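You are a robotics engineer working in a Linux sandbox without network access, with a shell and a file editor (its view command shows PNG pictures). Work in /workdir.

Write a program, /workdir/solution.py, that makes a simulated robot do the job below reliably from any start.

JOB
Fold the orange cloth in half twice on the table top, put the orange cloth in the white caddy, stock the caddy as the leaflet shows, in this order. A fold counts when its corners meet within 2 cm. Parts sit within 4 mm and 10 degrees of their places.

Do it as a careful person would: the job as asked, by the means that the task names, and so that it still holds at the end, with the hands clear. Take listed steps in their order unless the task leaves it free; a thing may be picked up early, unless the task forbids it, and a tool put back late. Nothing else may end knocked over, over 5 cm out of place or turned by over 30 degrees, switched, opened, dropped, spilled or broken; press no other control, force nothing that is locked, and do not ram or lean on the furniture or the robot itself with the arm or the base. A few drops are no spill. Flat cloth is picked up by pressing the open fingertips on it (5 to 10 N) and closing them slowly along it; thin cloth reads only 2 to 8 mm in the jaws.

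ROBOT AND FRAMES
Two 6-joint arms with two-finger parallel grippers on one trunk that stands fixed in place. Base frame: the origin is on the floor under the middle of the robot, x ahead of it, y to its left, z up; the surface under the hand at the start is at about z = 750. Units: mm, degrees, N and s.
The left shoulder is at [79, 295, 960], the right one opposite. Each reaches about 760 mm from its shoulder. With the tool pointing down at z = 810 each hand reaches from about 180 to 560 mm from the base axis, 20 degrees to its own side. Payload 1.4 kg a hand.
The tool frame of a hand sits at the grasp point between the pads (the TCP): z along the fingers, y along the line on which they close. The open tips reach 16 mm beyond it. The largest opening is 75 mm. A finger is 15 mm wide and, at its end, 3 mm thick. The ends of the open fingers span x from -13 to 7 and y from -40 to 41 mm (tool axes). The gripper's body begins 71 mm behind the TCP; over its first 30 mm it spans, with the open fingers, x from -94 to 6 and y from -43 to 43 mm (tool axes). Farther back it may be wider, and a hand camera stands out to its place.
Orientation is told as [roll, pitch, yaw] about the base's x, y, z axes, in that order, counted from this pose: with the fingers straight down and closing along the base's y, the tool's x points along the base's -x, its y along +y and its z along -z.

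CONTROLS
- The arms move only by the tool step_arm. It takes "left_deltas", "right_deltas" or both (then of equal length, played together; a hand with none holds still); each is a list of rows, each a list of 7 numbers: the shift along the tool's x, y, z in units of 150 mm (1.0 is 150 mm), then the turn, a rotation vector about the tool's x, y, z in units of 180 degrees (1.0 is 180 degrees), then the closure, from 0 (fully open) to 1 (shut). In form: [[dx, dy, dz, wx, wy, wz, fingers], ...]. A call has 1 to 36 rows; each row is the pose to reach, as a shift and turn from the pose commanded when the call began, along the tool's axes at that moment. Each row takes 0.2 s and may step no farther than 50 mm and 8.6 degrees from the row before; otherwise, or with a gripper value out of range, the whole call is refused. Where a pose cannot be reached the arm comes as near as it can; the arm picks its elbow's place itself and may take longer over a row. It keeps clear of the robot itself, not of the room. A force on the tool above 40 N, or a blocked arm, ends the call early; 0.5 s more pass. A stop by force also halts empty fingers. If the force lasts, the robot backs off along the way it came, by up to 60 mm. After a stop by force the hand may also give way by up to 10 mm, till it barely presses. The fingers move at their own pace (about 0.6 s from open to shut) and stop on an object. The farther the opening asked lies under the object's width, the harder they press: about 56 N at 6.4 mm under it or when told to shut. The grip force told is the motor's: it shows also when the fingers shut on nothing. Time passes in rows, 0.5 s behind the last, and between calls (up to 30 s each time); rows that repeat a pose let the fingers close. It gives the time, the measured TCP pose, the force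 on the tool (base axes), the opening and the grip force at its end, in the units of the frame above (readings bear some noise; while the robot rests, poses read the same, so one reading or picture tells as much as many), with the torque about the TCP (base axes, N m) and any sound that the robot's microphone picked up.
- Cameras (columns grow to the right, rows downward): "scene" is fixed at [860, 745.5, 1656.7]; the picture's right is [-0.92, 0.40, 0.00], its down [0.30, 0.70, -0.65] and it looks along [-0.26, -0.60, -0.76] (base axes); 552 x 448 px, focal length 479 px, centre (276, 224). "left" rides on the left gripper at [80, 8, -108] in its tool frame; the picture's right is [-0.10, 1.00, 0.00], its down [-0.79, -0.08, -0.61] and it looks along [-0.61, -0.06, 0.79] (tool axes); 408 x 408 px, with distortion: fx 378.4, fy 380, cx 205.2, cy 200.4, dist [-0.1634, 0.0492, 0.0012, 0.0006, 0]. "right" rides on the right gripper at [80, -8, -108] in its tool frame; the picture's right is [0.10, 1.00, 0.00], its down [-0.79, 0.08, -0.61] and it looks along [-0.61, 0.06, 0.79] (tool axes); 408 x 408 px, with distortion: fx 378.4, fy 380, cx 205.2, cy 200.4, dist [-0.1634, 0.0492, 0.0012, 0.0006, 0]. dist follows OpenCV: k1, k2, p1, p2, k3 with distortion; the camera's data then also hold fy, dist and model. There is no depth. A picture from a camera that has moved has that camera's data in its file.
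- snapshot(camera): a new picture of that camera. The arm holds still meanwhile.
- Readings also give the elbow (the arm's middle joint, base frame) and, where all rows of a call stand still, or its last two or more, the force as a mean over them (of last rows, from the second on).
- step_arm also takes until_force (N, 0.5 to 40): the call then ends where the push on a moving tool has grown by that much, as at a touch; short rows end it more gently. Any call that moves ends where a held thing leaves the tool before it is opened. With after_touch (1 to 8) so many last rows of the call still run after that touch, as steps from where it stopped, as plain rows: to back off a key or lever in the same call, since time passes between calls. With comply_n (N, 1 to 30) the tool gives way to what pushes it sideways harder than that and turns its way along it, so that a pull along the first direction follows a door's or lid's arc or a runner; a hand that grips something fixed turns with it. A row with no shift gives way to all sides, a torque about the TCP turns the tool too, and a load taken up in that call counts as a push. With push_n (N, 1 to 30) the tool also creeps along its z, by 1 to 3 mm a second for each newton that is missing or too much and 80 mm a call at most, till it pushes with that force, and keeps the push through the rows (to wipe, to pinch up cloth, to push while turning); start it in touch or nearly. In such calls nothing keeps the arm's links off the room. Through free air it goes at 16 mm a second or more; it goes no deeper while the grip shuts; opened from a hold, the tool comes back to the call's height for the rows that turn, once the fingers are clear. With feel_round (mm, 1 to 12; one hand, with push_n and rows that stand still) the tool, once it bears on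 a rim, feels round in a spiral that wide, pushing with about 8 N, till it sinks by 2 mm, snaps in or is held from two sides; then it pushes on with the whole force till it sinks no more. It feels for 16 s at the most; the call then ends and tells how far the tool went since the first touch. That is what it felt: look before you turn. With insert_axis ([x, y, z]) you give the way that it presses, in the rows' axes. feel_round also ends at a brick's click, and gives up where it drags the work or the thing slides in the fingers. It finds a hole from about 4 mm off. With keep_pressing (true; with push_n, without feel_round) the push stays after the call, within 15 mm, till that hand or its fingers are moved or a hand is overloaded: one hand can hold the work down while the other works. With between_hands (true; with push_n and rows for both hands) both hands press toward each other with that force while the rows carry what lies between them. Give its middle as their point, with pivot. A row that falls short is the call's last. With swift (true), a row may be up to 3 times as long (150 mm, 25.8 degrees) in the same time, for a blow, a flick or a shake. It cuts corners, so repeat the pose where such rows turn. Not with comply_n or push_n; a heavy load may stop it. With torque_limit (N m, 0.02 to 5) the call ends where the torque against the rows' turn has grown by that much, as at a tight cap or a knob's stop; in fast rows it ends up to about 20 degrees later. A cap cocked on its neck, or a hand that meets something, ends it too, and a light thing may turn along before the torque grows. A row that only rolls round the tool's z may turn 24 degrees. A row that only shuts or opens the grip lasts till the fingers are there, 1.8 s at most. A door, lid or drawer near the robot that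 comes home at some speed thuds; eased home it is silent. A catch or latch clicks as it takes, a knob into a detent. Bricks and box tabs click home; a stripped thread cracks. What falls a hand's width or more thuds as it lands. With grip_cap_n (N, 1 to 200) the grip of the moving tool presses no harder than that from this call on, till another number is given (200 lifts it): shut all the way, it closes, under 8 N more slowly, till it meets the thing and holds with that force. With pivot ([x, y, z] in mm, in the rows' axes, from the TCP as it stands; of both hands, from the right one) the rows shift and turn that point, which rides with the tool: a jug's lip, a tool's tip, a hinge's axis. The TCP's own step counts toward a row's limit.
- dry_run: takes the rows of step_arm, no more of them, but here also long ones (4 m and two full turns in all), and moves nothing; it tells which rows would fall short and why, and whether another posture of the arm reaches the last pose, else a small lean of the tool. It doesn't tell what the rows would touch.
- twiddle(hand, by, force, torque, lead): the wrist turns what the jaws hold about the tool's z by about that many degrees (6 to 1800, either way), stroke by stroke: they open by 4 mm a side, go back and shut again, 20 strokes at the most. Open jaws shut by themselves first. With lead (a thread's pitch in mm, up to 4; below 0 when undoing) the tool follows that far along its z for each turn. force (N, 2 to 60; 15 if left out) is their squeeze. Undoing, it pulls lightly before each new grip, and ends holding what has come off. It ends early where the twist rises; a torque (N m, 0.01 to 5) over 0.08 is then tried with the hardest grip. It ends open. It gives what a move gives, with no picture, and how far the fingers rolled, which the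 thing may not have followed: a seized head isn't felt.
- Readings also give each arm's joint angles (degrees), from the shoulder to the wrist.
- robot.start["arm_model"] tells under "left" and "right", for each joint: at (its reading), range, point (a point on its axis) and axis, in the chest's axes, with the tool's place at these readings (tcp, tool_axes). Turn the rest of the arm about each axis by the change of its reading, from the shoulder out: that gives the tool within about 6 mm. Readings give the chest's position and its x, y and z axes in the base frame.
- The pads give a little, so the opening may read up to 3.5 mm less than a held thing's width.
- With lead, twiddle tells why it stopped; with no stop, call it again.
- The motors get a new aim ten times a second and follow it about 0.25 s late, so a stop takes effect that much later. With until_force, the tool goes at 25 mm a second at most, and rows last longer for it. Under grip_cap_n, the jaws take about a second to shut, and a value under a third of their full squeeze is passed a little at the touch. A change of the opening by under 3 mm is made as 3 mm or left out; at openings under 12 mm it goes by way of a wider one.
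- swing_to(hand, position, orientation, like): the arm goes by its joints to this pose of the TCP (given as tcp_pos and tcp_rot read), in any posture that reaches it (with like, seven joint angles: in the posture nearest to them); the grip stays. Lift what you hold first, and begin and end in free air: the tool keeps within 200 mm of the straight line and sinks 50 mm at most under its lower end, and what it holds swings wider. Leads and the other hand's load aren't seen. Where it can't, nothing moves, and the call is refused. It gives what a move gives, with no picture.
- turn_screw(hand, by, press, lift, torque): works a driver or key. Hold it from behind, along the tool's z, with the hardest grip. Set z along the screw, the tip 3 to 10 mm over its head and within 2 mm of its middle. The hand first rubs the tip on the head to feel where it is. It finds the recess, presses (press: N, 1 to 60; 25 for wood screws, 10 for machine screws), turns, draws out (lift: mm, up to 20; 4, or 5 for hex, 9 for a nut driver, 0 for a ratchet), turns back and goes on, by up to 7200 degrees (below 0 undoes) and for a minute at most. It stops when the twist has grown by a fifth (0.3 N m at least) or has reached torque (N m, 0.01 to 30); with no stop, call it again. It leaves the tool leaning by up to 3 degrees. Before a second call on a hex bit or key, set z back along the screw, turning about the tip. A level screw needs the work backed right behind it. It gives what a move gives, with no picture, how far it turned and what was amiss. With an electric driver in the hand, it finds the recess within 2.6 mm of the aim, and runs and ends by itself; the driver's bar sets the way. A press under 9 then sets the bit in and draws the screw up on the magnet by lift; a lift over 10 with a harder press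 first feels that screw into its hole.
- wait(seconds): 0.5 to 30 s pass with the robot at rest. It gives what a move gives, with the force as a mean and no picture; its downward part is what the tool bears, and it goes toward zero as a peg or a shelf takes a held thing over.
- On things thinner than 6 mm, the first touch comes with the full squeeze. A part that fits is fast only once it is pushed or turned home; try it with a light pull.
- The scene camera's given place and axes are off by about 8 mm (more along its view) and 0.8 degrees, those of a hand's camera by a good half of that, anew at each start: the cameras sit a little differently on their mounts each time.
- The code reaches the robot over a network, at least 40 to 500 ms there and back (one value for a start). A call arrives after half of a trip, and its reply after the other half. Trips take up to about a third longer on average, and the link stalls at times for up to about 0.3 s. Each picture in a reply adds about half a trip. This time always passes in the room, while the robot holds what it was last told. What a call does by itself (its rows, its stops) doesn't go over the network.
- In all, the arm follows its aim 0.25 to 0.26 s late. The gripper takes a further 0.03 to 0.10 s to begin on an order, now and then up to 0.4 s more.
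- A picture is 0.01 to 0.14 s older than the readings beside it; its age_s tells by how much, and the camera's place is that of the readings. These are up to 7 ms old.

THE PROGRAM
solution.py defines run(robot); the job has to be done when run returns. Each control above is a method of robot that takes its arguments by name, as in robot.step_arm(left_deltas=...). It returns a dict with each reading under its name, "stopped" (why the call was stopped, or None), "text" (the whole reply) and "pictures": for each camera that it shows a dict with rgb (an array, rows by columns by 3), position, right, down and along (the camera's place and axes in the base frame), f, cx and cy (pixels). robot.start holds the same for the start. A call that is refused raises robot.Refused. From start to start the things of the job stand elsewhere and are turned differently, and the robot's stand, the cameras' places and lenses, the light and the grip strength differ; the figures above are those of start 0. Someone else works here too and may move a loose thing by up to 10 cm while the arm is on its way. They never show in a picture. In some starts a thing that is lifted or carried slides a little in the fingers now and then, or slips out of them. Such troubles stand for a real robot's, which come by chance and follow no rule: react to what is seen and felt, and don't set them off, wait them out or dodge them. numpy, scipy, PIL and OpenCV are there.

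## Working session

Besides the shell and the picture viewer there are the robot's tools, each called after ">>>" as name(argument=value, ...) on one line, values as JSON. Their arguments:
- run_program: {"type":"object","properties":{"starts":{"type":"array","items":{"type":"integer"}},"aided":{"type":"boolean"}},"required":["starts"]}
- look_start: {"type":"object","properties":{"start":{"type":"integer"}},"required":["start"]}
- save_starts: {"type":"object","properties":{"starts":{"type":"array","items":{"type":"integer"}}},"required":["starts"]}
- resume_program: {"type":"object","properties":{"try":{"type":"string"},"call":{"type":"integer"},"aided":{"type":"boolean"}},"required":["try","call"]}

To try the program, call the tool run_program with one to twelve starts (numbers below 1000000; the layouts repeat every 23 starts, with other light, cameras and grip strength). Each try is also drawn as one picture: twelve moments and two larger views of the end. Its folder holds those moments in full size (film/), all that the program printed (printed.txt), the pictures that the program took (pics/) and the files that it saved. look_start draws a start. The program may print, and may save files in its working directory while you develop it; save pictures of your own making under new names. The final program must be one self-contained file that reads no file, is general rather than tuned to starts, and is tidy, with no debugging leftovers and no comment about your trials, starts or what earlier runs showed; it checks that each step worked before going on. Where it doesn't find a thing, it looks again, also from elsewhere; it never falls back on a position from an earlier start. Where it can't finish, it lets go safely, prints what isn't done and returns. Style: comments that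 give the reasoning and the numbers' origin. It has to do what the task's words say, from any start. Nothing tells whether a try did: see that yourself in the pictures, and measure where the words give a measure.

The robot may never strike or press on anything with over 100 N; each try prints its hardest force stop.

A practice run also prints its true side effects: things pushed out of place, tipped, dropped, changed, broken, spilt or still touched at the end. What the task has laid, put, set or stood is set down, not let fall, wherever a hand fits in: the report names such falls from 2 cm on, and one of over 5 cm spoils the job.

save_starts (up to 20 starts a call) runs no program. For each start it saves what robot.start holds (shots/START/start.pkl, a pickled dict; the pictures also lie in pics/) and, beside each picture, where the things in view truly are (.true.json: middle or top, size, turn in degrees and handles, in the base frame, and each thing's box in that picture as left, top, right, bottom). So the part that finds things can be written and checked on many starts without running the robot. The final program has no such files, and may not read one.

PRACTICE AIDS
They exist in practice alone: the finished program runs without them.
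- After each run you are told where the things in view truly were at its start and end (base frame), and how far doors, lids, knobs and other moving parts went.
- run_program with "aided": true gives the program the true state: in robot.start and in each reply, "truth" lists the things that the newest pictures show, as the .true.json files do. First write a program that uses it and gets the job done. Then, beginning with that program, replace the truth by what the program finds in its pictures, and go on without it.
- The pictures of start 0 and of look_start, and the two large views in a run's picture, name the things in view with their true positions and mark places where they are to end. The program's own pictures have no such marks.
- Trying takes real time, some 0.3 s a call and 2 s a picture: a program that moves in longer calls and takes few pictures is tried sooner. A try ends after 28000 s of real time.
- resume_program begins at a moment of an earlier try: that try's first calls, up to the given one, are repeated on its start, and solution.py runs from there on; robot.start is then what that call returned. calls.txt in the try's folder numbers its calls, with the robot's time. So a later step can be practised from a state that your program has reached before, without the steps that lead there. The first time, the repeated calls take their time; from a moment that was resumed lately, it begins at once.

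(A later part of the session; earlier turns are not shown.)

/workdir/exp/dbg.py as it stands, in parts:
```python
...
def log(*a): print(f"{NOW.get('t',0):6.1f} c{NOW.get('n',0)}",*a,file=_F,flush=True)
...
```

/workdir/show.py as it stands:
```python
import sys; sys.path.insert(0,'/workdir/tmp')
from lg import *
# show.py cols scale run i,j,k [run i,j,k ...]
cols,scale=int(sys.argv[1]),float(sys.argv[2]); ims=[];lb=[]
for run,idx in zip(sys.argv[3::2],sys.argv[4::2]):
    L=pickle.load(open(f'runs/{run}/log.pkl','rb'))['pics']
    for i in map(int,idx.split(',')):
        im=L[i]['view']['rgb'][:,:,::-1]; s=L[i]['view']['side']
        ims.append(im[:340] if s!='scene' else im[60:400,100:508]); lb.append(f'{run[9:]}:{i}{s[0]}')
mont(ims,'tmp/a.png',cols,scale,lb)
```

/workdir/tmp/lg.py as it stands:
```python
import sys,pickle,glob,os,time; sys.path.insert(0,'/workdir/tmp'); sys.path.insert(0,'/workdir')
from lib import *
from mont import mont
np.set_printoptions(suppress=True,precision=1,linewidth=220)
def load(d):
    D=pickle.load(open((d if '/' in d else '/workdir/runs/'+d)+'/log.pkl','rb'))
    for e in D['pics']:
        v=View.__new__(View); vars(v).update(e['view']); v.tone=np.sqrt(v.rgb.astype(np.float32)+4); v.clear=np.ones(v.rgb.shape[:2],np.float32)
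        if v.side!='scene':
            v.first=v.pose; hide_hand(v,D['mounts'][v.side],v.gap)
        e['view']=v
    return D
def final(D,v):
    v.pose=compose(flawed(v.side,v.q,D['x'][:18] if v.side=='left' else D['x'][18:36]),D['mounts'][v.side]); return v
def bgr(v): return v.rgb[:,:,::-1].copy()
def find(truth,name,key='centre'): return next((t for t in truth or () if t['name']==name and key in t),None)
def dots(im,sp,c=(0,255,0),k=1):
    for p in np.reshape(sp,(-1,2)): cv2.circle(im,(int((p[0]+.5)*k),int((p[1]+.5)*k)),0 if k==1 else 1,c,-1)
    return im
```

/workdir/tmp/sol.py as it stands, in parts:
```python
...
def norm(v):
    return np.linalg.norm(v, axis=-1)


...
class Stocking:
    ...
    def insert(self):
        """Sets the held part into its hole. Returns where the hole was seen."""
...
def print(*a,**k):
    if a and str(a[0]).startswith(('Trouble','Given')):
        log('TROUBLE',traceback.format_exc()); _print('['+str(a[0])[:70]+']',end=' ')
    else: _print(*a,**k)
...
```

View /workdir/tmp/a.png

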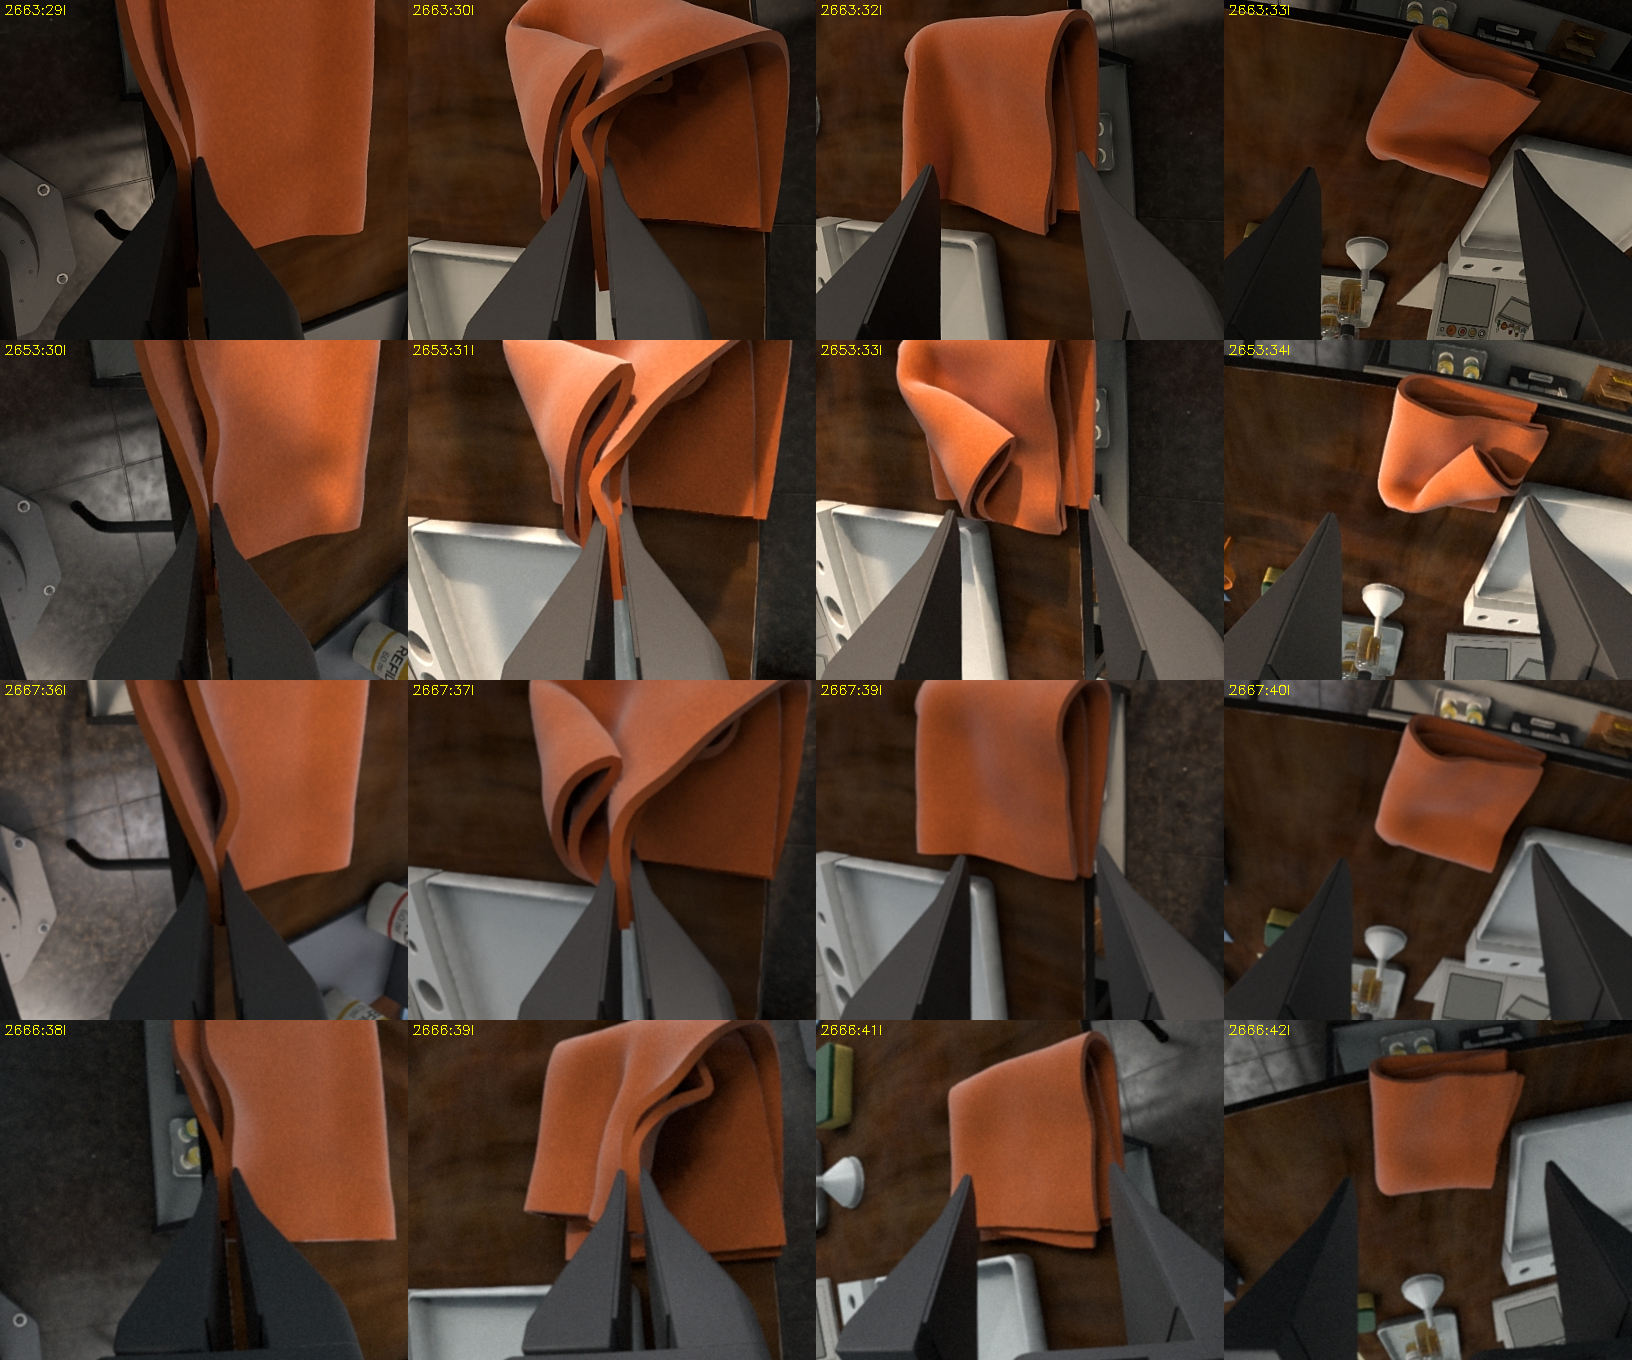

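```bash
cd /workdir; awk '$1>580 && $1<704' runs/067_start2650/log.txt | grep -av "^ *File\|^    \|vantage\|see_edge\|corner\|see_caddy" | cut -c1-330 | head -50; grep -a "plan_turn" runs/067_start2658/log.txt runs/067_start2666/log.txt runs/067_start2663/log.txt| cut -c1-150
```

```text
 580.4 c278   go l 5 [389.6   7.8 121. ] e [0.4 0.4 0.5] [0.  0.  0.2] F [-0.4 -0.7 -1.6] gap 45.1  
 580.4 c279 PIC 71 left stock
 580.4 c279 ## sight_seat (array([-1.2, -1.1,  0. ]), array([395.1,  44.1,   4. ])) 0.0s
 580.4 c279 ## sits brush True 0.0s
 580.4 c279 @@ bru
 580.4 c279 ## wall_grip left [ 82.5 -94.8  25.3] 35 0.2s
 580.4 c279 route (10, np.float64(0.1)) 0.01s
 583.8 c280   go l 8 [173.3  64.2  66.4] e [-2.9  0.8  0.4] [-0.   0.4  0.3] F [0.5 0.6 0.6] gap 74.9  
 583.8 c281 PIC 72 left put_back
 583.8 c281 route (11, np.float64(0.0)) 0.00s
 587.5 c282   go l 10 [445.4 -19.2 283.6] e [-0.1 -2.   1.2] [-0.5  0.2 -0.6] F [-0.1  0.8 -0.7] gap 74.9  
 587.5 c283 PIC 73 left locate
 587.5 c283 ## locate [293.5 145.3 -88.4] 0.2s
 587.5 c283 route (11, np.float64(0.0)) 0.00s
 591.0 c284   go l 10 [170.7  64.2  67.6] e [-0.7  2.8  1.7] [0.7 0.2 1. ] F [-1.8 -0.4 -0.2] gap 74.9  
 592.8 c285   go l 4 [171.   66.3  35.4] e [0.6 1.3 2.4] [ 0.2 -0.1 -0.2] F [-0.1 -0.1  0.5] gap 25.9  
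 595.2 c286   go l 5 [173.9  65.7   8.6] e [-1.9 -0.2 -2.4] [ 0.1  0.  -0.2] F [-0.5  0.6  0.2] gap 25.9  
 596.7 c287   grip [('l', 0, 3.8)] {'grip_cap_n': 200} 
 603.8 c288   go l 31 [96.1 80.4  9.1] e [ -8.7 -16.1  -1.5] [-1.7  2.8 -3.8] F [-8.  -2.   2.3] gap 3.8  
 605.6 c289   go l 4 [95.4 79.7  8.9] e [ -8.6 -15.2  -1.7] [-1.8  2.9 -3.9] F [-8.6 -2.6  3.1] gap 3.8  
 607.3 c290   go l 4 [93.4 79.5  8.8] e [ -7.4 -13.6  -1.8] [-1.8  2.6 -3.1] F [-9.6 -3.8  4.2] gap 3.8  
 608.8 c291   go l 2 [95.7 80.7  8.7] e [-0.8 -2.4 -0. ] [-0.   0.4 -0.9] F [-4.6 -1.4  1.9] gap 3.8  
 611.0 c292   grip [('l', 24, 23.8)]  
 613.0 c293   go l 5 [94.4 80.  62.6] e [ 0.9  2.6 -6.6] [ 0.4  1.6 -0.8] F [-0.8 -0.1 -1.1] gap 23.8  
 613.0 c293 route (11, np.float64(0.0)) 0.00s
 615.9 c294   go l 10 [250.9 -23.9 378.4] e [ 2.6 14.5 14.5] [ 0.1 -0.5 -1.9] F [ 2.6 -1.   1.7] gap 74.5  
 615.9 c295 PIC 74 left locate
 615.9 c295 ## locate [ 29.3 209.9  -4.6] 0.1s
 615.9 c295 ## wall_grip left [122.8  15.1  23.7] 45 0.1s
 615.9 c295 route (16, np.float64(0.0)) 0.00s
 617.9 c296   go l 15 [235.6 -18.8 370.9] e [-211.8   91.1  305.5] [-32.4  41.   73.1] F [-2.9 -0.7 -2.5] gap 74.5 out of reach left hand out of reach, approached as far as the arm can: row 1 (row 1: joint 4 at its end (1 is at the shoulder); short by 10.0 mm and 2.0 degrees)
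 619.0 c297   go l 5 [237.6 -19.9 369.2] e [ 39.5  41.  -14.1] [ 0.   0.5 -0.8] F [2.  1.  1.8] gap 74.5 out of reach left hand out of reach, approached as far as the arm can: row 1 (row 1: joint 4 at its end (1 is at the shoulder); short by 13.0 mm and 1.0 degrees)
 619.0 c297 route (19, np.float64(0.9)) 0.24s
 620.4 c298   go l 18 [233.8 -23.6 378.6] e [-214.2   95.9  313.1] [-33.3  40.2  72.7] F [-1.6 -1.8 -2.2] gap 74.5 out of reach left hand out of reach, approached as far as the arm can: row 1 (row 1: joint 4 at its end (1 is at the shoulder); short by 19.0 mm and 2.0 degrees)
 620.4 c298 TROUBLE Traceback (most recent call last):
 620.4 c298 ## wall_grip left [ 84.9 -94.8  23.7] 45 0.3s
 620.4 c298 route (13, np.float64(0.5)) 0.00s
 623.7 c299   go l 10 [114.4  69.5  61.8] e [-21.8  -5.6  -3.6] [-3.2  1.7  1. ] F [-0.1  1.6  0.7] gap 74.5  
 623.7 c300 PIC 75 left put_back
 623.7 c300 route (10, np.float64(0.0)) 0.00s
 627.5 c301   go l 10 [308.2  48.6 386.7] e [-1.1  6.6 22.4] [-0.9 -2.6 -0.5] F [-0.2 -0.3 -0.7] gap 74.5  
 627.5 c302 PIC 76 left locate
 627.5 c302 ## locate [ 29.  209.8  -4.4] 0.1s
 627.5 c302 route (10, np.float64(0.0)) 0.00s
 631.5 c303   go l 11 [122.5  71.   47.9] e [-26.3 -12.5 -17.5] [ 0.1  4.7 -2.6] F [ 0.5 -0.6  1. ] gap 74.5  
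 633.2 c304   go l 4 [109.7  69.9  23. ] e [-18.2  -3.   -9.7] [-0.1  2.4 -0.2] F [-2.5  1.1  0.3] gap 26.2  
 635.0 c305   go l 4 [98.2 80.9 11.3] e [-2.8 -2.6  0.3] [ 0.7  0.7 -1. ] F [-2.6  0.4  1. ] gap 26.2  
 636.5 c306   grip [('l', 0, 3.8)] {'grip_cap_n': 200} 
 645.8 c308   go l 37 [96.8 85.4 12.6] e [ -6.1 -20.2   1.9] [-0.8  1.7 -4.6] F [-10.2  -1.5   4.8] gap 3.8  
 647.8 c309   go l 5 [89.4 86.5 12.4] e [  0.  -15.7   1.7] [-0.9  1.9 -4.2] F [-10.9  -4.1   5. ] gap 3.8  
runs/067_start2658/log.txt:  83.8 c40 ## plan_turn 22.0 24.1 -1 left [40. 40.  1.] [ 45. -40.  -1.] 2.1s
runs/067_start2658/log.txt:  83.8 c40 ## plan_turn 22.0 41.1 1 left [ 40. -40.  -1.] [50. 40.  1.] 2.2s
runs/067_start2658/log.txt: 214.6 c97 ## plan_turn 22.0 52.8 -1 left [45. 40.  1.] [ 30. -42.  -1.] 2.1s
runs/067_start2666/log.txt:  98.3 c40 ## plan_turn 22.0 54.7 -1 left [40. 40.  1.] [ 30. -40.  -1.] 2.0s
runs/067_start2666/log.txt:  98.3 c40 ## plan_turn 22.0 38.7 1 left [ 30. -40.  -1.] [65. 40.  1.] 2.0s
runs/067_start2666/log.txt: 257.4 c103 ## plan_turn 22.0 36.5 1 left [ 30. -40.  -1.] [70. 42.  1.] 2.2s
runs/067_start2666/log.txt: 274.9 c110 ## plan_turn 22.0 37.0 1 left [ 30. -40.  -1.] [70. 42.  1.] 2.4s
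runs/067_start2663/log.txt:  67.8 c37 ## plan_turn 40.0 381.0 -1 left [50. 10.  1.] [ 30. -10.  -1.] 2.1s
runs/067_start2663/log.txt:  67.8 c37 ## plan_turn 40.0 73.3 1 left [ 30. -10.  -1.] [65. 10.  1.] 2.0s
runs/067_start2663/log.txt: 187.4 c92 ## plan_turn 40.0 8.1 1 left [ 30. -20.  -1.] [70.  28.3  1. ] 2.4s
```

```bash
cd /workdir; awk '$1>274 && $1<440' runs/067_start2646/log.txt | grep -a "##\|corner\|Trouble\|STATE" | cut -c1-170 | head -70; awk '$1>327 && $1<487' runs/067_start2660/log.txt | grep -a "##\|Trouble\|STATE\|see_caddy" | cut -c1-170 | head -40
```

```text
 277.5 c140 ## locate [  1.4 198.1   0.1] 0.1s
 282.4 c142 corner (-1,) None
 284.5 c144 corner (-1,) [136.6  -5.9]
 284.5 c144 ## measure [136.6  -5.9 258.8 -20.2] T 136,-10,8 132,-8,14 131,-5,20 132,-9,3 0.2s
 284.5 c144 ## choose 0.0 0.1s
 284.5 c144 ## choose 1.4 0.1s
 290.4 c146 ## has_moved False 0.0s
 301.0 c154 ## drag [201.7  20.6] [197.7  16. ] 0.3s
 304.6 c156 corner (-1,) [129.6   7. ]
 304.6 c156 ## measure [129.6   7.  246.1 -32.3] T 132,-12,8 128,-10,13 127,-7,20 129,-11,2 0.1s
 304.6 c156 ## choose 0.0 0.1s
 304.6 c156 ## choose 1.5 0.1s
 307.7 c158 ## has_moved False 0.0s
 314.0 c162 ## drag [199.8  22.7] [187.9  16. ] 0.2s
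 318.5 c164 corner (-1,) [120.9   6.4]
 318.5 c164 ## measure [120.9   6.4 242.8  -9.8] T 120,-11,8 117,-9,14 117,-6,20 117,-10,2 0.1s
 318.5 c164 ## choose 0.0 0.1s
 318.5 c164 ## choose 1.5 0.1s
 324.1 c166 ## has_moved False 0.0s
 332.8 c172 ## drag [186.3  32.2] [181.8  16. ] 0.2s
 336.6 c174 corner (-1,) [112.5 -16.9]
 336.6 c174 ## measure [112.5 -16.9 232.  -46. ] T 114,-24,3 110,-22,8 109,-21,15 111,-22,-6 0.1s
 336.6 c174 ## choose 0.0 0.1s
 336.6 c174 ## choose 1.7 0.1s
 339.8 c176 ## has_moved False 0.0s
 348.1 c182 ## drag [183.5  14.7] [172.2  27.6] 0.2s
 351.3 c184 corner (-1,) [99.5  1. ]
 351.3 c184 ## measure [ 99.5   1.  219.6 -25.2] T 103,-13,8 98,-10,13 98,-7,19 100,-12,1 0.1s
 351.3 c184 ## choose 0.0 0.1s
 351.3 c184 ## choose 878.6 0.1s
 355.5 c186 ## has_moved False 0.0s
 364.0 c192 ## drag [167.1  22.6] [159.5  16. ] 0.2s
 367.8 c194 corner (-1,) [96.  -3.3]
 367.8 c194 ## measure [ 96.   -3.3 211.4 -45.8] T 98,-16,7 94,-13,12 93,-11,18 95,-15,-2 0.1s
 367.8 c194 ## choose 0.3 0.2s
 367.8 c194 ## choose 9440.5 0.2s
 372.0 c196 corner (-1,) [ 96.3 -11.9]
 372.0 c196 ## scoop False [('l', -1, array([ 50., -30.,   1.]), 75.1, array([139.1,  -7.8,  89.1]), None)]
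 372.0 c197 STATE scooped 56 T 98,-16,7 94,-13,12 93,-11,18 95,-15,-2
 375.8 c199 corner (-1,) None
 378.5 c201 corner (-1,) None
 383.0 c203 corner (-1,) [ 96.  -12.6]
 383.0 c203 ## measure [ 96.  -12.6 213.  -50.5] T 98,-16,7 94,-13,12 93,-11,18 95,-15,-2 0.2s
 383.0 c203 ## choose 0.0 0.1s
 383.0 c203 ## choose 671.9 0.1s
 385.2 c205 ## has_moved False 0.0s
 393.4 c211 ## drag [169.2  13.7] [154.5  26.5] 0.2s
 397.1 c213 corner (-1,) [83.8  8.7]
 399.8 c215 corner (-1,) None
 402.1 c217 corner (-1,) [88.3 16.9]
 407.6 c219 corner (-1,) [85.9  0.6]
 411.2 c221 corner (-1,) [83.8  2.6]
 414.4 c223 corner (-1,) [88.3  7.1]
 419.3 c225 corner (-1,) [88.4  7.1]
 422.0 c227 corner (-1,) None
 427.2 c229 corner (-1,) [83.2  1.5]
 429.7 c231 corner (-1,) [85.8  0. ]
 429.7 c231 ## measure [ 85.8   0.  199.5 -46.8] T 86,-4,9 82,0,13 81,3,19 84,-3,3 0.4s
 429.7 c231 ## choose 0.3 0.2s
 429.7 c231 ## choose 9341.1 0.2s
 433.7 c233 corner (-1,) [86.3 -0.9]
 334.9 c154 ## check water bottle 0.73 [593.8  97.4  18. ] [-3.7  1.3  0. ] 0.0 0.1s
 355.3 c165 ## check water bottle 0.8 [338. 178.  18.] [ 2.2 -2.   0. ] 0.0 0.1s
 355.3 c165 ## plan water bottle ('right', 60, array([-1., -7., 44.]), array([385.,  50.,   0.])) 0.4s
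 362.6 c167 ## check water bottle 0.7 [334.4 176.4  18. ] [1.3 3.8 0. ] 0.0 0.1s
 376.9 c174 ## in_hand True [30.  -0.4 31.2] -121.4 [382.4  54.4  24.7] 0.5s
 385.3 c180 ## check water bottle 0.75 [382.6  49.8   0. ] [0.2 0.8 0. ] 0.0 0.1s
 385.3 c180 ## plan spray None 0.2s
 385.3 c180 ## plan spray None 0.0s
 385.3 c180 ## plan spray None 0.0s
 385.3 c180 ## plan spray ('left', 55, array([-0., -7., 58.]), array([385., 140.,   0.])) 0.3s
 385.3 c180 ## plan spray ('left', -40, array([-1., -5., 59.]), array([385., 140.,   0.])) 0.2s
 385.3 c180 ## plan spray ('left', -40, array([ 1., -5., 59.]), array([385., 140.,   0.])) 0.3s
 385.3 c180 ## plan spray ('left', -50, array([ 1., -6., 58.]), array([385., 140.,   0.])) 0.4s
 385.3 c180 ## plan spray None 0.2s
 385.3 c180 ## plan spray ('left', -55, array([-0., -7., 58.]), array([385., 140.,   0.])) 0.4s
 385.3 c180 ## plan spray ('left', 60, array([ 1., -7., 45.]), array([385., 140.,   0.])) 0.4s
 385.3 c180 ## plan spray None 0.3s
 385.3 c180 ## plan spray ('right', 60, array([ 1., -7., 57.]), array([385., 140.,   0.])) 0.3s
 385.3 c180 ## plan spray None 0.0s
 385.3 c180 ## plan spray ('right', -70, array([-1., -7., 57.]), array([345.8, 185.8,  17.5])) 0.4s
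 385.3 c180 ## plan spray ('right', -70, array([-1., -7., 57.]), array([345.8, 185.8,  17.5])) 0.4s
 394.5 c182 ## check spray 0.42 [585.  183.7  15.5] [-4.1 -0.1  0. ] 0.0 0.1s
 415.0 c193 ## check spray 0.42 [346.7 191.8  15.5] [ 1.2 -5.4  0. ] 0.0 0.1s
 415.0 c193 ## plan spray ('left', -40, array([-0., -5., 59.]), array([385., 140.,   0.])) 0.3s
 424.3 c196 ## check spray 0.45 [346.5 191.3  15.5] [-0.2  0.5  0. ] 0.0 0.1s
 440.3 c203 ## in_hand True [-34.6  -0.6  46.8] 139.3 [383.8 141.8  23.7] 0.4s
 450.3 c209 ## check spray 0.31 [392.6 144.6   0. ] [-3.6 -2.9  0. ] 0.0 0.1s
 450.3 c209 ## wall_grip left [ 56.3 -94.8  25.9] 30 0.3s
 454.8 c211 see_caddy False 0.03s
 458.8 c213 see_caddy True 0.08s
 458.8 c213 ## locate [ -8.6 199.    0. ] 0.2s
 485.6 c225 see_caddy True 0.08s
 485.6 c225 ## locate [220.9 144.8 -89.6] 0.2s
 485.6 c225 ## plan spray ('right', 26, array([-3.,  0., 57.]), array([318. , 241.2,   4. ])) 0.1s
```

```bash
cd /workdir; grep -n "swing" src/*.py; awk '$1>274 && $1<440' runs/067_start2646/log.txt | grep -a "PIC" | cut -c1-40 | tr '\n' ' '; python show.py 4 1.0 067_start2646 39,41,42,43,45,47,49,51; cat runs/067_start2650/calls.txt | sed -n 292,300p | cut -c1-200; grep -n "JOINT_LOW\b.*=\|JOINT_HIGH.*=" src/10_geometry.py; sed -n '/def vantage/,/def look/p' src/50_survey.py
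```

```text
src/10_geometry.py:130:# pitch joints in one upright plane, then a swing and a roll of the wrist.
src/10_geometry.py:164:    swing = 90 - np.degrees(np.arcsin(np.clip(m[..., 1, 2], -1, 1)))
src/10_geometry.py:166:    return np.stack([azimuth, shoulder, elbow, np.degrees(pitch) - shoulder - elbow, swing, roll], -1)
src/20_arm.py:152:    def swing(self, pose):
src/20_arm.py:157:        self.take(self.robot.swing_to(hand=self.side, position=command[0].tolist(),
src/50_survey.py:247:            arm.swing(PARKED[side])
src/70_cloth.py:517:        The hand turns with the cloth and only bends it; a twist would swing the lying half round."""
 277.5 c140 PIC 42 left locate  282.4 c142 PIC 43 left measure  284.5 c144 PIC 44 left measure  290.4 c146 PIC 45 left g  304.6 c156 PIC 46 left measure  307.7 c158 PIC 47 left g  318.5 c164 PIC 48 left measure  324.1 c166 PIC 49 left g  336.6 c174 PIC 50 left measure  339.8 c176 PIC 51 left g  351.3 c184 PIC 52 left measure  355.5 c186 PIC 53 left g  367.8 c194 PIC 54 left measure  372.0 c196 PIC 55 left scoop  372.0 c197 PIC 56 left scoop  375.8 c199 PIC 57 left measure  378.5 c201 PIC 58 left measure  383.0 c203 PIC 59 left measure  385.2 c205 PIC 60 left g  397.1 c213 PIC 61 left measure  399.8 c215 PIC 62 left measure  402.1 c217 PIC 63 left measure  407.6 c219 PIC 64 left measure  411.2 c221 PIC 65 left measure  414.4 c223 PIC 66 left measure  419.3 c225 PIC 67 left measure  422.0 c227 PIC 68 left measure  427.2 c229 PIC 69 left measure  429.7 c231 PIC 70 left measure  433.7 c233 PIC 71 left scoop 292 611.0 s step_arm
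293 613.0 s step_arm
294 615.9 s step_arm
295 616.4 s snapshot
296 617.9 s step_arm
297 619.0 s step_arm
298 620.4 s step_arm
299 623.7 s step_arm
300 624.1 s snapshot
135:JOINT_LOW = vec(-140, -88, FOREARM_BEND + 10, -88, 2, -118)
136:JOINT_HIGH = vec(140, 118, 175, 88, 178, 118)
    def vantage(self, arm, points, distance, earlier=(), but=(), slope=-Z):
        """A pose from which the camera has the points in sight from about that far and along `slope`, and
        from another side than in the `earlier` views. None if there is none."""
        target, mount = points.mean(0), self.mounts[arm.side]
        turns = grid(range(-45, 46, 15), range(-35, 66, 10), range(-100, 101, 20), (1, 1.2, 1.5, 1.9, 2.4))
        axes = tool(arm.bearing(target) + turns[:, 0], turns[:, 1], turns[:, 2])
        poses = placed(target, axes, mount[0] + SIGHT * distance * turns[:, 3:])
        q, sight = arm.joints(poses), axes @ SIGHT
        lens = View(self.robot.start["pictures"][arm.side])
        hide_hand(lens, mount, FULL_GAP)
        lens.clear = cv2.erode(lens.clear, np.ones((25, 25)), borderValue=0)
        hidden = ~lens.shows(lens.project((points - poses[0][:, None]) @ axes, mount))
        cost = 6 * hidden.mean(1) + 2 * np.log(turns[:, 3]) + 3 * (1 - sight @ slope) + abs(q - arm.q).max(1) / 120
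        cost += 1000 * (joint_room(q).min(1) < 6) + 30 * np.maximum(sight[:, 2] + 0.7, 0)
        for view in earlier:
            cost += 2 * np.exp(-(norm(sight - unit(target - view.pose[0])) / 0.35) ** 2)
            cost += np.exp(-((q[:, 5] - view.q[5]) / 40) ** 2) * (view.side == arm.side)
        for name, balls in self.room.things.items():
            if name not in but:    # things that stand in the line of sight
                offsets = balls[:, :3] - target
                before = -sight @ offsets.T
                cost += 2 * ((before > 0) & (norm(offsets) ** 2 - before ** 2 < (balls[:, 3] + 15) ** 2)).any(1)
        best = np.argsort(cost)[:400]
        strain = self.room.strain(arm, chosen(poses, best), FULL_GAP, (self.room.other(arm).side,), margin=25)
        index = (cost[best] + strain).argmin()
        return chosen(poses, best[index]) if strain[index] < 10 and cost[best[index]] < 1000 else None

    def look(self, arm, points, distance, **options):
```

View /workdir/tmp/a.png

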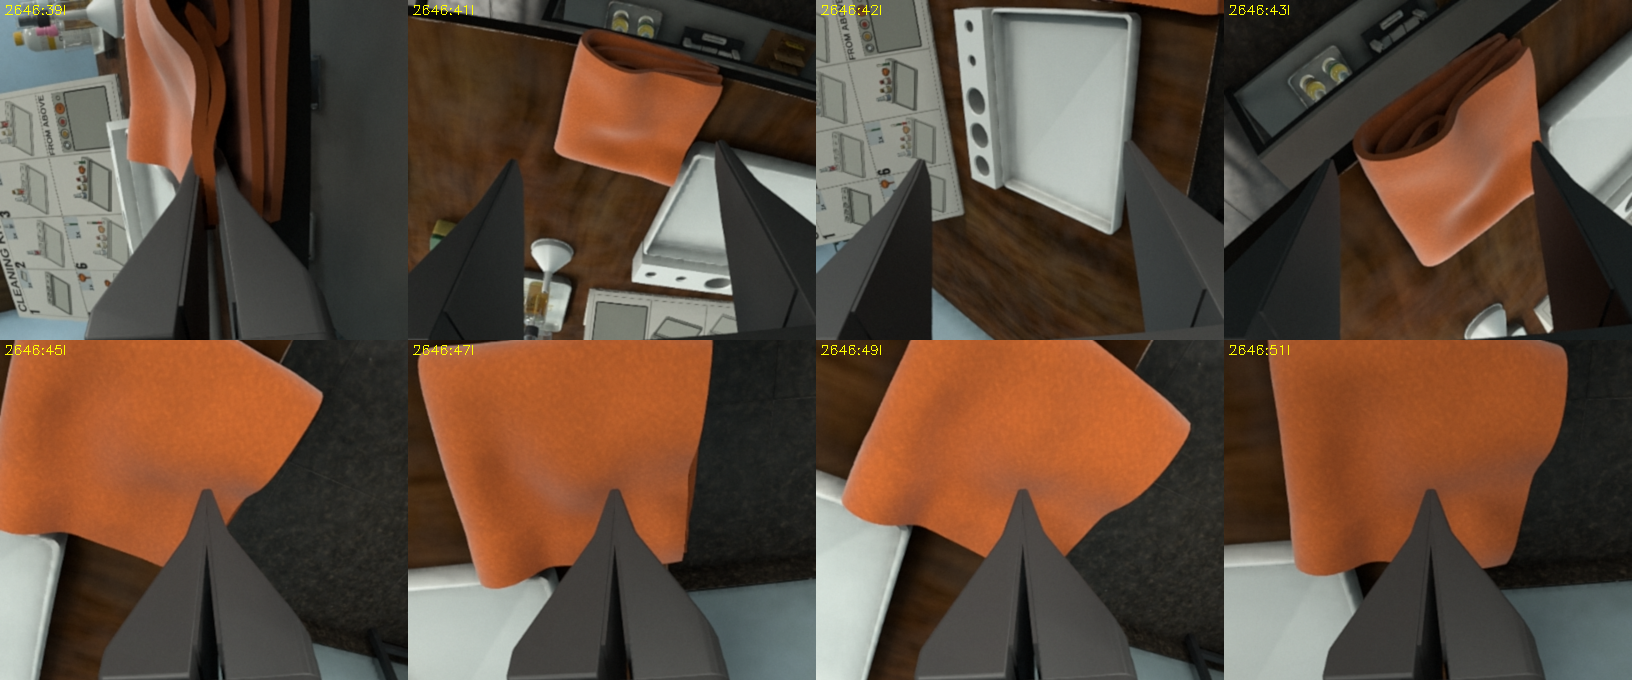

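```bash
cd /workdir; sed -n 126,172p src/10_geometry.py; cat > tmp/q1.py <<'EOF'
import sys; sys.path.insert(0,'/workdir/tmp')
import pickle,numpy as np
np.set_printoptions(suppress=True,precision=1)
L=pickle.load(open('runs/067_start2650/log.pkl','rb'))['pics']
for i in (73,74,75,76,77,78): print(i,L[i]['t'],L[i]['view']['q'])
EOF
python tmp/q1.py; python - <<'EOF'
import pickle,glob
f=sorted(glob.glob('/workdir/shots/*/start.pkl'))[0]
s=pickle.load(open(f,'rb'))
print([ (j['range']) for j in s['arm_model']['left']['joints']] if 'joints' in s['arm_model']['left'] else s['arm_model']['left'])
EOF
```

```text
    return here, np.stack([(function(x + step * e) - here) / step for e in np.eye(len(x))], -1)


# The arm in closed form, with the lengths and ranges of robot.start["arm_model"]: a turret, three
# pitch joints in one upright plane, then a swing and a roll of the wrist.
TURRET = {"left": vec(60, 300, 960), "right": vec(60, -300, 960)}
SHOULDER_OUT, UPPER_ARM, FOREARM, WRIST_LINK, FOREARM_BEND = 20.0, 264.0, 252.2, 74.0, 13.76
WRIST_IN_TOOL = vec(-44, 0, -166.3)
# The elbow's lower bound keeps 10 degrees from the stretched arm, where it cannot be steered.
JOINT_LOW = vec(-140, -88, FOREARM_BEND + 10, -88, 2, -118)
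JOINT_HIGH = vec(140, 118, 175, 88, 178, 118)


def links(q):
    """Unit vectors along the upper arm, the forearm and the wrist's link."""
    pitch = np.radians(np.cumsum(q[..., 1:4], -1) - vec(0, FOREARM_BEND, 0))[..., None]
    return np.sin(pitch) * toward(q[..., 0])[..., None, :] + np.cos(pitch) * Z


def forward(side, q):
    wrist = TURRET[side] + SHOULDER_OUT * toward(q[..., 0]) + vec(UPPER_ARM, FOREARM, WRIST_LINK) @ links(q)
    axes = about(Z, q[..., 0]) @ about(Y, q[..., 1:4].sum(-1)) @ about(X, q[..., 4] - 90) @ about(Z, q[..., 5])
    return wrist - axes @ WRIST_IN_TOOL, axes


def inverse(side, pose, least_bend=-np.inf):
    """Joint angles for a pose, elbow up. Beyond reach, the elbow's angle runs on below its bound, unless
    it is to keep a least bend: then the arm points at the pose."""
    wrist = pose[0] + pose[1] @ WRIST_IN_TOOL - TURRET[side]
    azimuth = heading(wrist)
    m = about(Z, -azimuth) @ pose[1]
    pitch = np.arctan2(m[..., 0, 2], m[..., 2, 2]) % (2 * np.pi)
    out = norm(wrist[..., :2]) - SHOULDER_OUT - WRIST_LINK * np.sin(pitch)
    up = wrist[..., 2] - WRIST_LINK * np.cos(pitch)
    c = (out ** 2 + up ** 2 - UPPER_ARM ** 2 - FOREARM ** 2) / (2 * UPPER_ARM * FOREARM)
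    bend = np.maximum(np.where(c < 1, np.arccos(np.clip(c, -1, 1)), 1 - c), np.radians(least_bend))
    shoulder = np.arctan2(out, up) - np.arctan2(FOREARM * np.sin(bend), UPPER_ARM + FOREARM * np.cos(bend))
    shoulder, elbow = np.degrees(shoulder), np.degrees(bend) + FOREARM_BEND
    swing = 90 - np.degrees(np.arcsin(np.clip(m[..., 1, 2], -1, 1)))
    roll = np.degrees(np.arctan2(m[..., 1, 0], m[..., 1, 1]))
    return np.stack([azimuth, shoulder, elbow, np.degrees(pitch) - shoulder - elbow, swing, roll], -1)


def joint_room(q):
    """Degrees left to each joint's nearer limit."""
    return np.minimum(q - JOINT_LOW, JOINT_HIGH - q)

73 587.5 [-43.9   7.7  82.7  82.6  68.5  -5.7]
74 615.9 [ 12.8  17.6  52.5  85.2 117.4 -36.8]
75 623.7 [ -4.4  48.7  76.9  23.   63.4 -36.4]
76 627.5 [ -6.2   8.2  66.   70.9  99.6 -68.9]
77 658.7 [ -5.8  16.   56.2  77.  101.2 -65.3]
78 663.5 [ -3.4  61.4  49.5  50.3  72.9 -33. ]
{'at': [14.79, 11.02, 0.0, 94.0, 74.52, 90.45, 14.35], 'range': [[-148.0, 173.0], [-88.0, 118.0], [0.0, 0.0], [2.0, 175.0], [-88.0, 88.0], [2.0, 178.0], [-118.0, 118.0]], 'point': [[60.0, 300.0, -40.9], [79.3, 294.9, 0.0], [79.3, 294.9, 0.0], [128.1, 282.0, 259.1], [371.9, 217.6, 253.6], [410.7, 207.4, 179.9], [372.9, 217.7, 144.3]], 'axis': [[0.0, 0.0, -1.0], [0.2553, 0.9669, 0.0], [0.0, 0.0, 0.0], [0.2553, 0.9669, 0.0], [0.2553, 0.9669, 0.0], [0.9668, -0.2553, 0.0081], [-0.0099, -0.0055, 0.9999]], 'slides': [False, False, False, False, False, False, False], 'tcp': [330.2, 218.7, 12.9], 'tool_axes': [[-0.9999, 0.0078, -0.0098], [0.0078, 1.0, 0.0056], [0.0099, 0.0055, -0.9999]]}
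```

```bash
cd /workdir; python show.py 4 1.0 067_start2646 44,46,48,50,52,54,59,61; python - <<'EOF'
import glob,re,numpy as np
E=[]
for f in glob.glob('/workdir/runs/06[67]_start*/log.txt'):
    L=open(f).readlines()
    for a,b in zip(L,L[1:]):
        if ' route ' in a and '  go ' in b:
            e=np.array(re.findall(r'e \[([^\]]*)\]',b)[0].split(),float); E.append((np.linalg.norm(e),f[-12:-8],b[:7]))
E.sort(reverse=True); print(len(E),np.percentile([e[0] for e in E],(50,90,99))); print([(round(e[0]),e[1],e[2]) for e in E[:25]])
EOF
```

```text
1110 [  3.31285367   6.61565793 136.22975325]
[(436, '2650', ' 701.1 '), (436, '2650', ' 699.8 '), (436, '2650', ' 697.4 '), (436, '2650', ' 703.5 '), (391, '2650', ' 620.4 '), (383, '2650', ' 617.9 '), (202, '2650', ' 676.7 '), (187, '2650', ' 679.5 '), (155, '2619', '  80.0 '), (137, '2650', ' 689.2 '), (136, '2650', ' 691.7 '), (136, '2650', ' 693.3 '), (136, '2650', ' 696.1 '), (105, '2650', ' 687.7 '), (74, '2650', ' 682.1 '), (36, '2667', ' 594.5 '), (34, '2650', ' 631.5 '), (23, '2650', ' 627.5 '), (23, '2650', ' 623.7 '), (21, '2667', ' 560.5 '), (21, '2650', ' 615.9 '), (19, '2650', ' 663.5 '), (17, '2667', ' 565.6 '), (17, '2667', ' 569.1 '), (16, '2650', ' 658.7 ')]
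```

View /workdir/tmp/a.png

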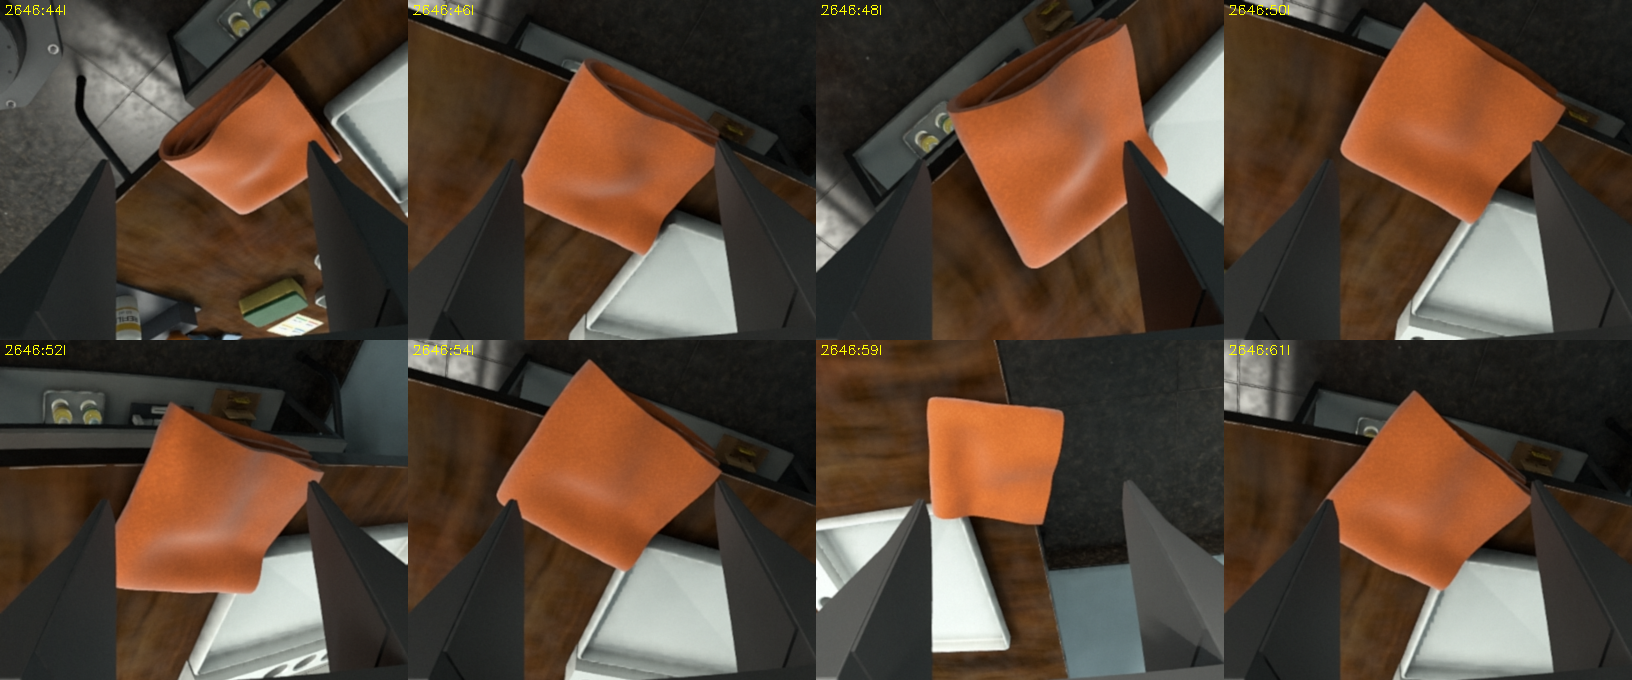

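```bash
cd /workdir; awk '$1>521 && $1<596' runs/067_start2667/log.txt | grep -av "^ *File\|^    \|vantage\|see_edge\|corner\|see_caddy\|PIC\| route " | cut -c1-200 | head -40; grep -a -A3 "^  80.0" runs/066_start2619/log.txt | cut -c1-300 | head -5; cat > tmp/q1.py <<'EOF'
import sys; sys.path.insert(0,'/workdir/tmp')
import pickle,numpy as np
np.set_printoptions(suppress=True,precision=1)
L=pickle.load(open('runs/067_start2667/log.pkl','rb'))['pics']
for i in range(len(L)-6,len(L)): print(i,L[i]['t'],L[i]['view']['q'])
EOF
python tmp/q1.py
```

```text
 521.4 c266   go r 4 [382.9  29.5 134.2] e [ 1.2 -0.3  0.5] [ 0.3 -0.1 -0.3] F [ 0.2 -0.5 -1. ] gap 44.8  
 521.4 c267 ## sight_seat (array([-2.5,  1.2,  0. ]), array([384.3,  46.1,   4. ])) 0.0s
 521.4 c267 ## sits brush True 0.0s
 521.4 c267 @@ bru
 521.4 c267 ## wall_grip left [ 54.9 -94.8  26.3] 25 0.2s
 525.9 c268   go r 15 [820.4 307.  238.3] e [-0.6  0.8  3.9] [-0.5 -0.6 -1.1] F [ 0.8 -0.5  1.7] gap 44.8  
 529.6 c269   go l 14 [164.   99.6  63.8] e [-0.5 -3.1 -2.2] [-0.5  0.  -0.2] F [-3.3  1.6 -0.2] gap 74.5  
 532.7 c271   go l 9 [317.4 -33.1 300.7] e [2.1 0.7 6.5] [-0.7 -1.6  0. ] F [ 0.2  0.1 -0.3] gap 74.5  
 532.7 c272 ## locate [283.5 150.3 -88.7] 0.2s
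 535.9 c273   go l 9 [163.9  95.4  65.2] e [-3.2 -0.3 -0.7] [0.1 0.7 0.5] F [0.5 0.2 0.1] gap 74.5  
 537.5 c274   go l 4 [160.3  98.1  33.8] e [1.1 0.4 0.8] [-0.1 -0.   0. ] F [ 0.3 -1.2  1.9] gap 25.7  
 539.1 c275   go l 4 [160.8  98.7  12.1] e [ 1.1 -0.4  1.1] [-0.2 -0.4  0. ] F [ 0.3 -0.7  0.5] gap 25.7  
 540.6 c276   grip [('l', 0, 3.8)] {'grip_cap_n': 200} 
 547.8 c277   go l 32 [67.5 73.  11.4] e [-16.9 -15.    0.7] [-1.1  4.2 -4.4] F [-9.1 -1.1  1.9] gap 3.8  
 550.1 c278   go l 5 [66.5 72.9 11.2] e [-16.2 -14.1   0.5] [-1.2  4.2 -4.2] F [-7.2 -3.2  5.2] gap 4.0  
 552.0 c279   go l 5 [60.9 73.3 11.3] e [-12.1 -10.4   0.6] [-1.6  3.3 -2.5] F [-8.  -4.2  5.9] gap 4.1  
 553.4 c280   go l 2 [63.9 74.8 11.8] e [-1.  -3.1  0.6] [-0.1  0.4 -2. ] F [ 1.5 -2.1  5.5] gap 3.8  
 555.5 c281   grip [('l', 24, 23.8)]  
 557.6 c282   go l 5 [64.4 71.8 65.2] e [-2.   3.5 -7.4] [ 0.2  0.  -2.2] F [-3.6  1.  -1.1] gap 23.8  
 560.5 c283   go l 10 [202.  -24.9 392.8] e [-13.6  15.5   2. ] [-0.1  1.  -3.8] F [2.2 0.3 0.3] gap 75.1  
 560.5 c284 ## locate [ 31.6 202.8  -6.4] 0.1s
 560.5 c284 ## wall_grip left [122.8  36.2  24.5] 40 0.1s
 565.6 c285   go l 17 [165.5 209.3  80. ] e [-4.4 -9.1 13.7] [-1.6 -1.4 -3.2] F [-2.1  0.5 -0.1] gap 75.1  
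 569.1 c287   go l 11 [ 52.8 122.  156.7] e [ -4.3  -1.4 -16.3] [ 0.8  1.3 -2.4] F [ 1.2 -0.3 -0.2] gap 75.1  
 569.1 c288 ## locate [ 31.1 204.2  -6.4] 0.1s
 572.9 c289   go l 11 [167.  200.9  65.8] e [-12.3  -3.9  -0.2] [-1.  1. -2.] F [-0.3  1.   1.3] gap 75.1  
 574.5 c290   go l 4 [161.1 207.1  35.1] e [-4.1 -4.3  2. ] [-0.7  0.1 -0.9] F [-5.   1.1  0.2] gap 26.5  
 576.4 c291   go l 5 [155.4 210.   17.1] e [ 1.8 -2.4  6. ] [-0.5 -0.7 -0.4] F [-2.7  1.2  1.1] gap 26.5  
 577.8 c292   grip [('l', 0, 3.4)] {'grip_cap_n': 200} 
 580.0 c293   go l 5 [148.1 217.2  16.4] e [-19.  -23.3   5.4] [-1.3  2.2 -4.1] F [-8.8 -0.1  2.8] gap 3.4  
 582.1 c294   go l 6 [120.9 219.2  16.1] e [ 0.6 -5.7  4.9] [-1.7 -0.2 -0.6] F [-5.4 -2.1  3.6] gap 3.4  
 583.3 c295   go l 2 [114.1 219.1  16.1] e [ 5.1 -1.   4.9] [-1.4 -0.5  0.4] F [-6.5 -0.9  3.8] gap 3.4  
 584.6 c296   go l 2 [116.2 221.   17.5] e [-0.1 -2.8  1.4] [-0.3 -0.1 -0.5] F [-3.2  0.4  4.4] gap 3.4  
 586.0 c297   grip [('l', 24, 24.5)]  
 588.0 c298   go l 5 [116.7 218.1  86.9] e [-0.5 -0.  14.3] [-0.4 -1.3 -0.1] F [-0.2  0.5 -0.9] gap 24.5  
 590.7 c299   go l 9 [ 50.7 -14.5 256.2] e [ 2.6 10.7 -8.4] [ 1.4  1.7 -2. ] F [ 3.6 -0.7  1.3] gap 75.1  
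 590.7 c300 ## locate [ -6.1 201.1  -0.5] 0.1s
 590.7 c300 @@ back [-0.  3. -0.] [5, 11, 1, 14, 12, 6]
 594.5 c301   go l 12 [ 115.6 -359.6  234.8] e [21.9 28.5  0.6] [-1.8 -0.  -1.7] F [1.3 1.2 0.3] gap 75.1  
  80.0 c32   go l 33 [506.8  82.8 143.1] e [ 42.4 136.7  60.2] [-7.9 69.9 68.1] F [ 2.4 -0.8 -0.6] gap 0.0 stopped in row 15 (left hand): the held thing left the tool; the commanded pose is now the measured one head pan, tilt: [24.3, 52.4]
  80.0 c32 TROUBLE Traceback (most recent call last):
  File "solution.py", line 2675, in attempt
    return step() if part is None else step(part)
                                       ~~~~^^^^^^
72 529.6 [-16.7  45.6  75.2  34.2 101.3  27.2]
73 532.7 [-29.3  10.7  71.1  80.4  94.4  -0. ]
74 560.5 [  1.9  14.8  54.   85.3 115.4 -56. ]
75 565.6 [-18.6  57.8  55.5  28.6 112.8  31.1]
76 569.1 [-16.6  55.4  40.4  58.8  81.8  87.4]
77 590.7 [-3.4 34.5 50.3 70.3 92.  50.6]
```

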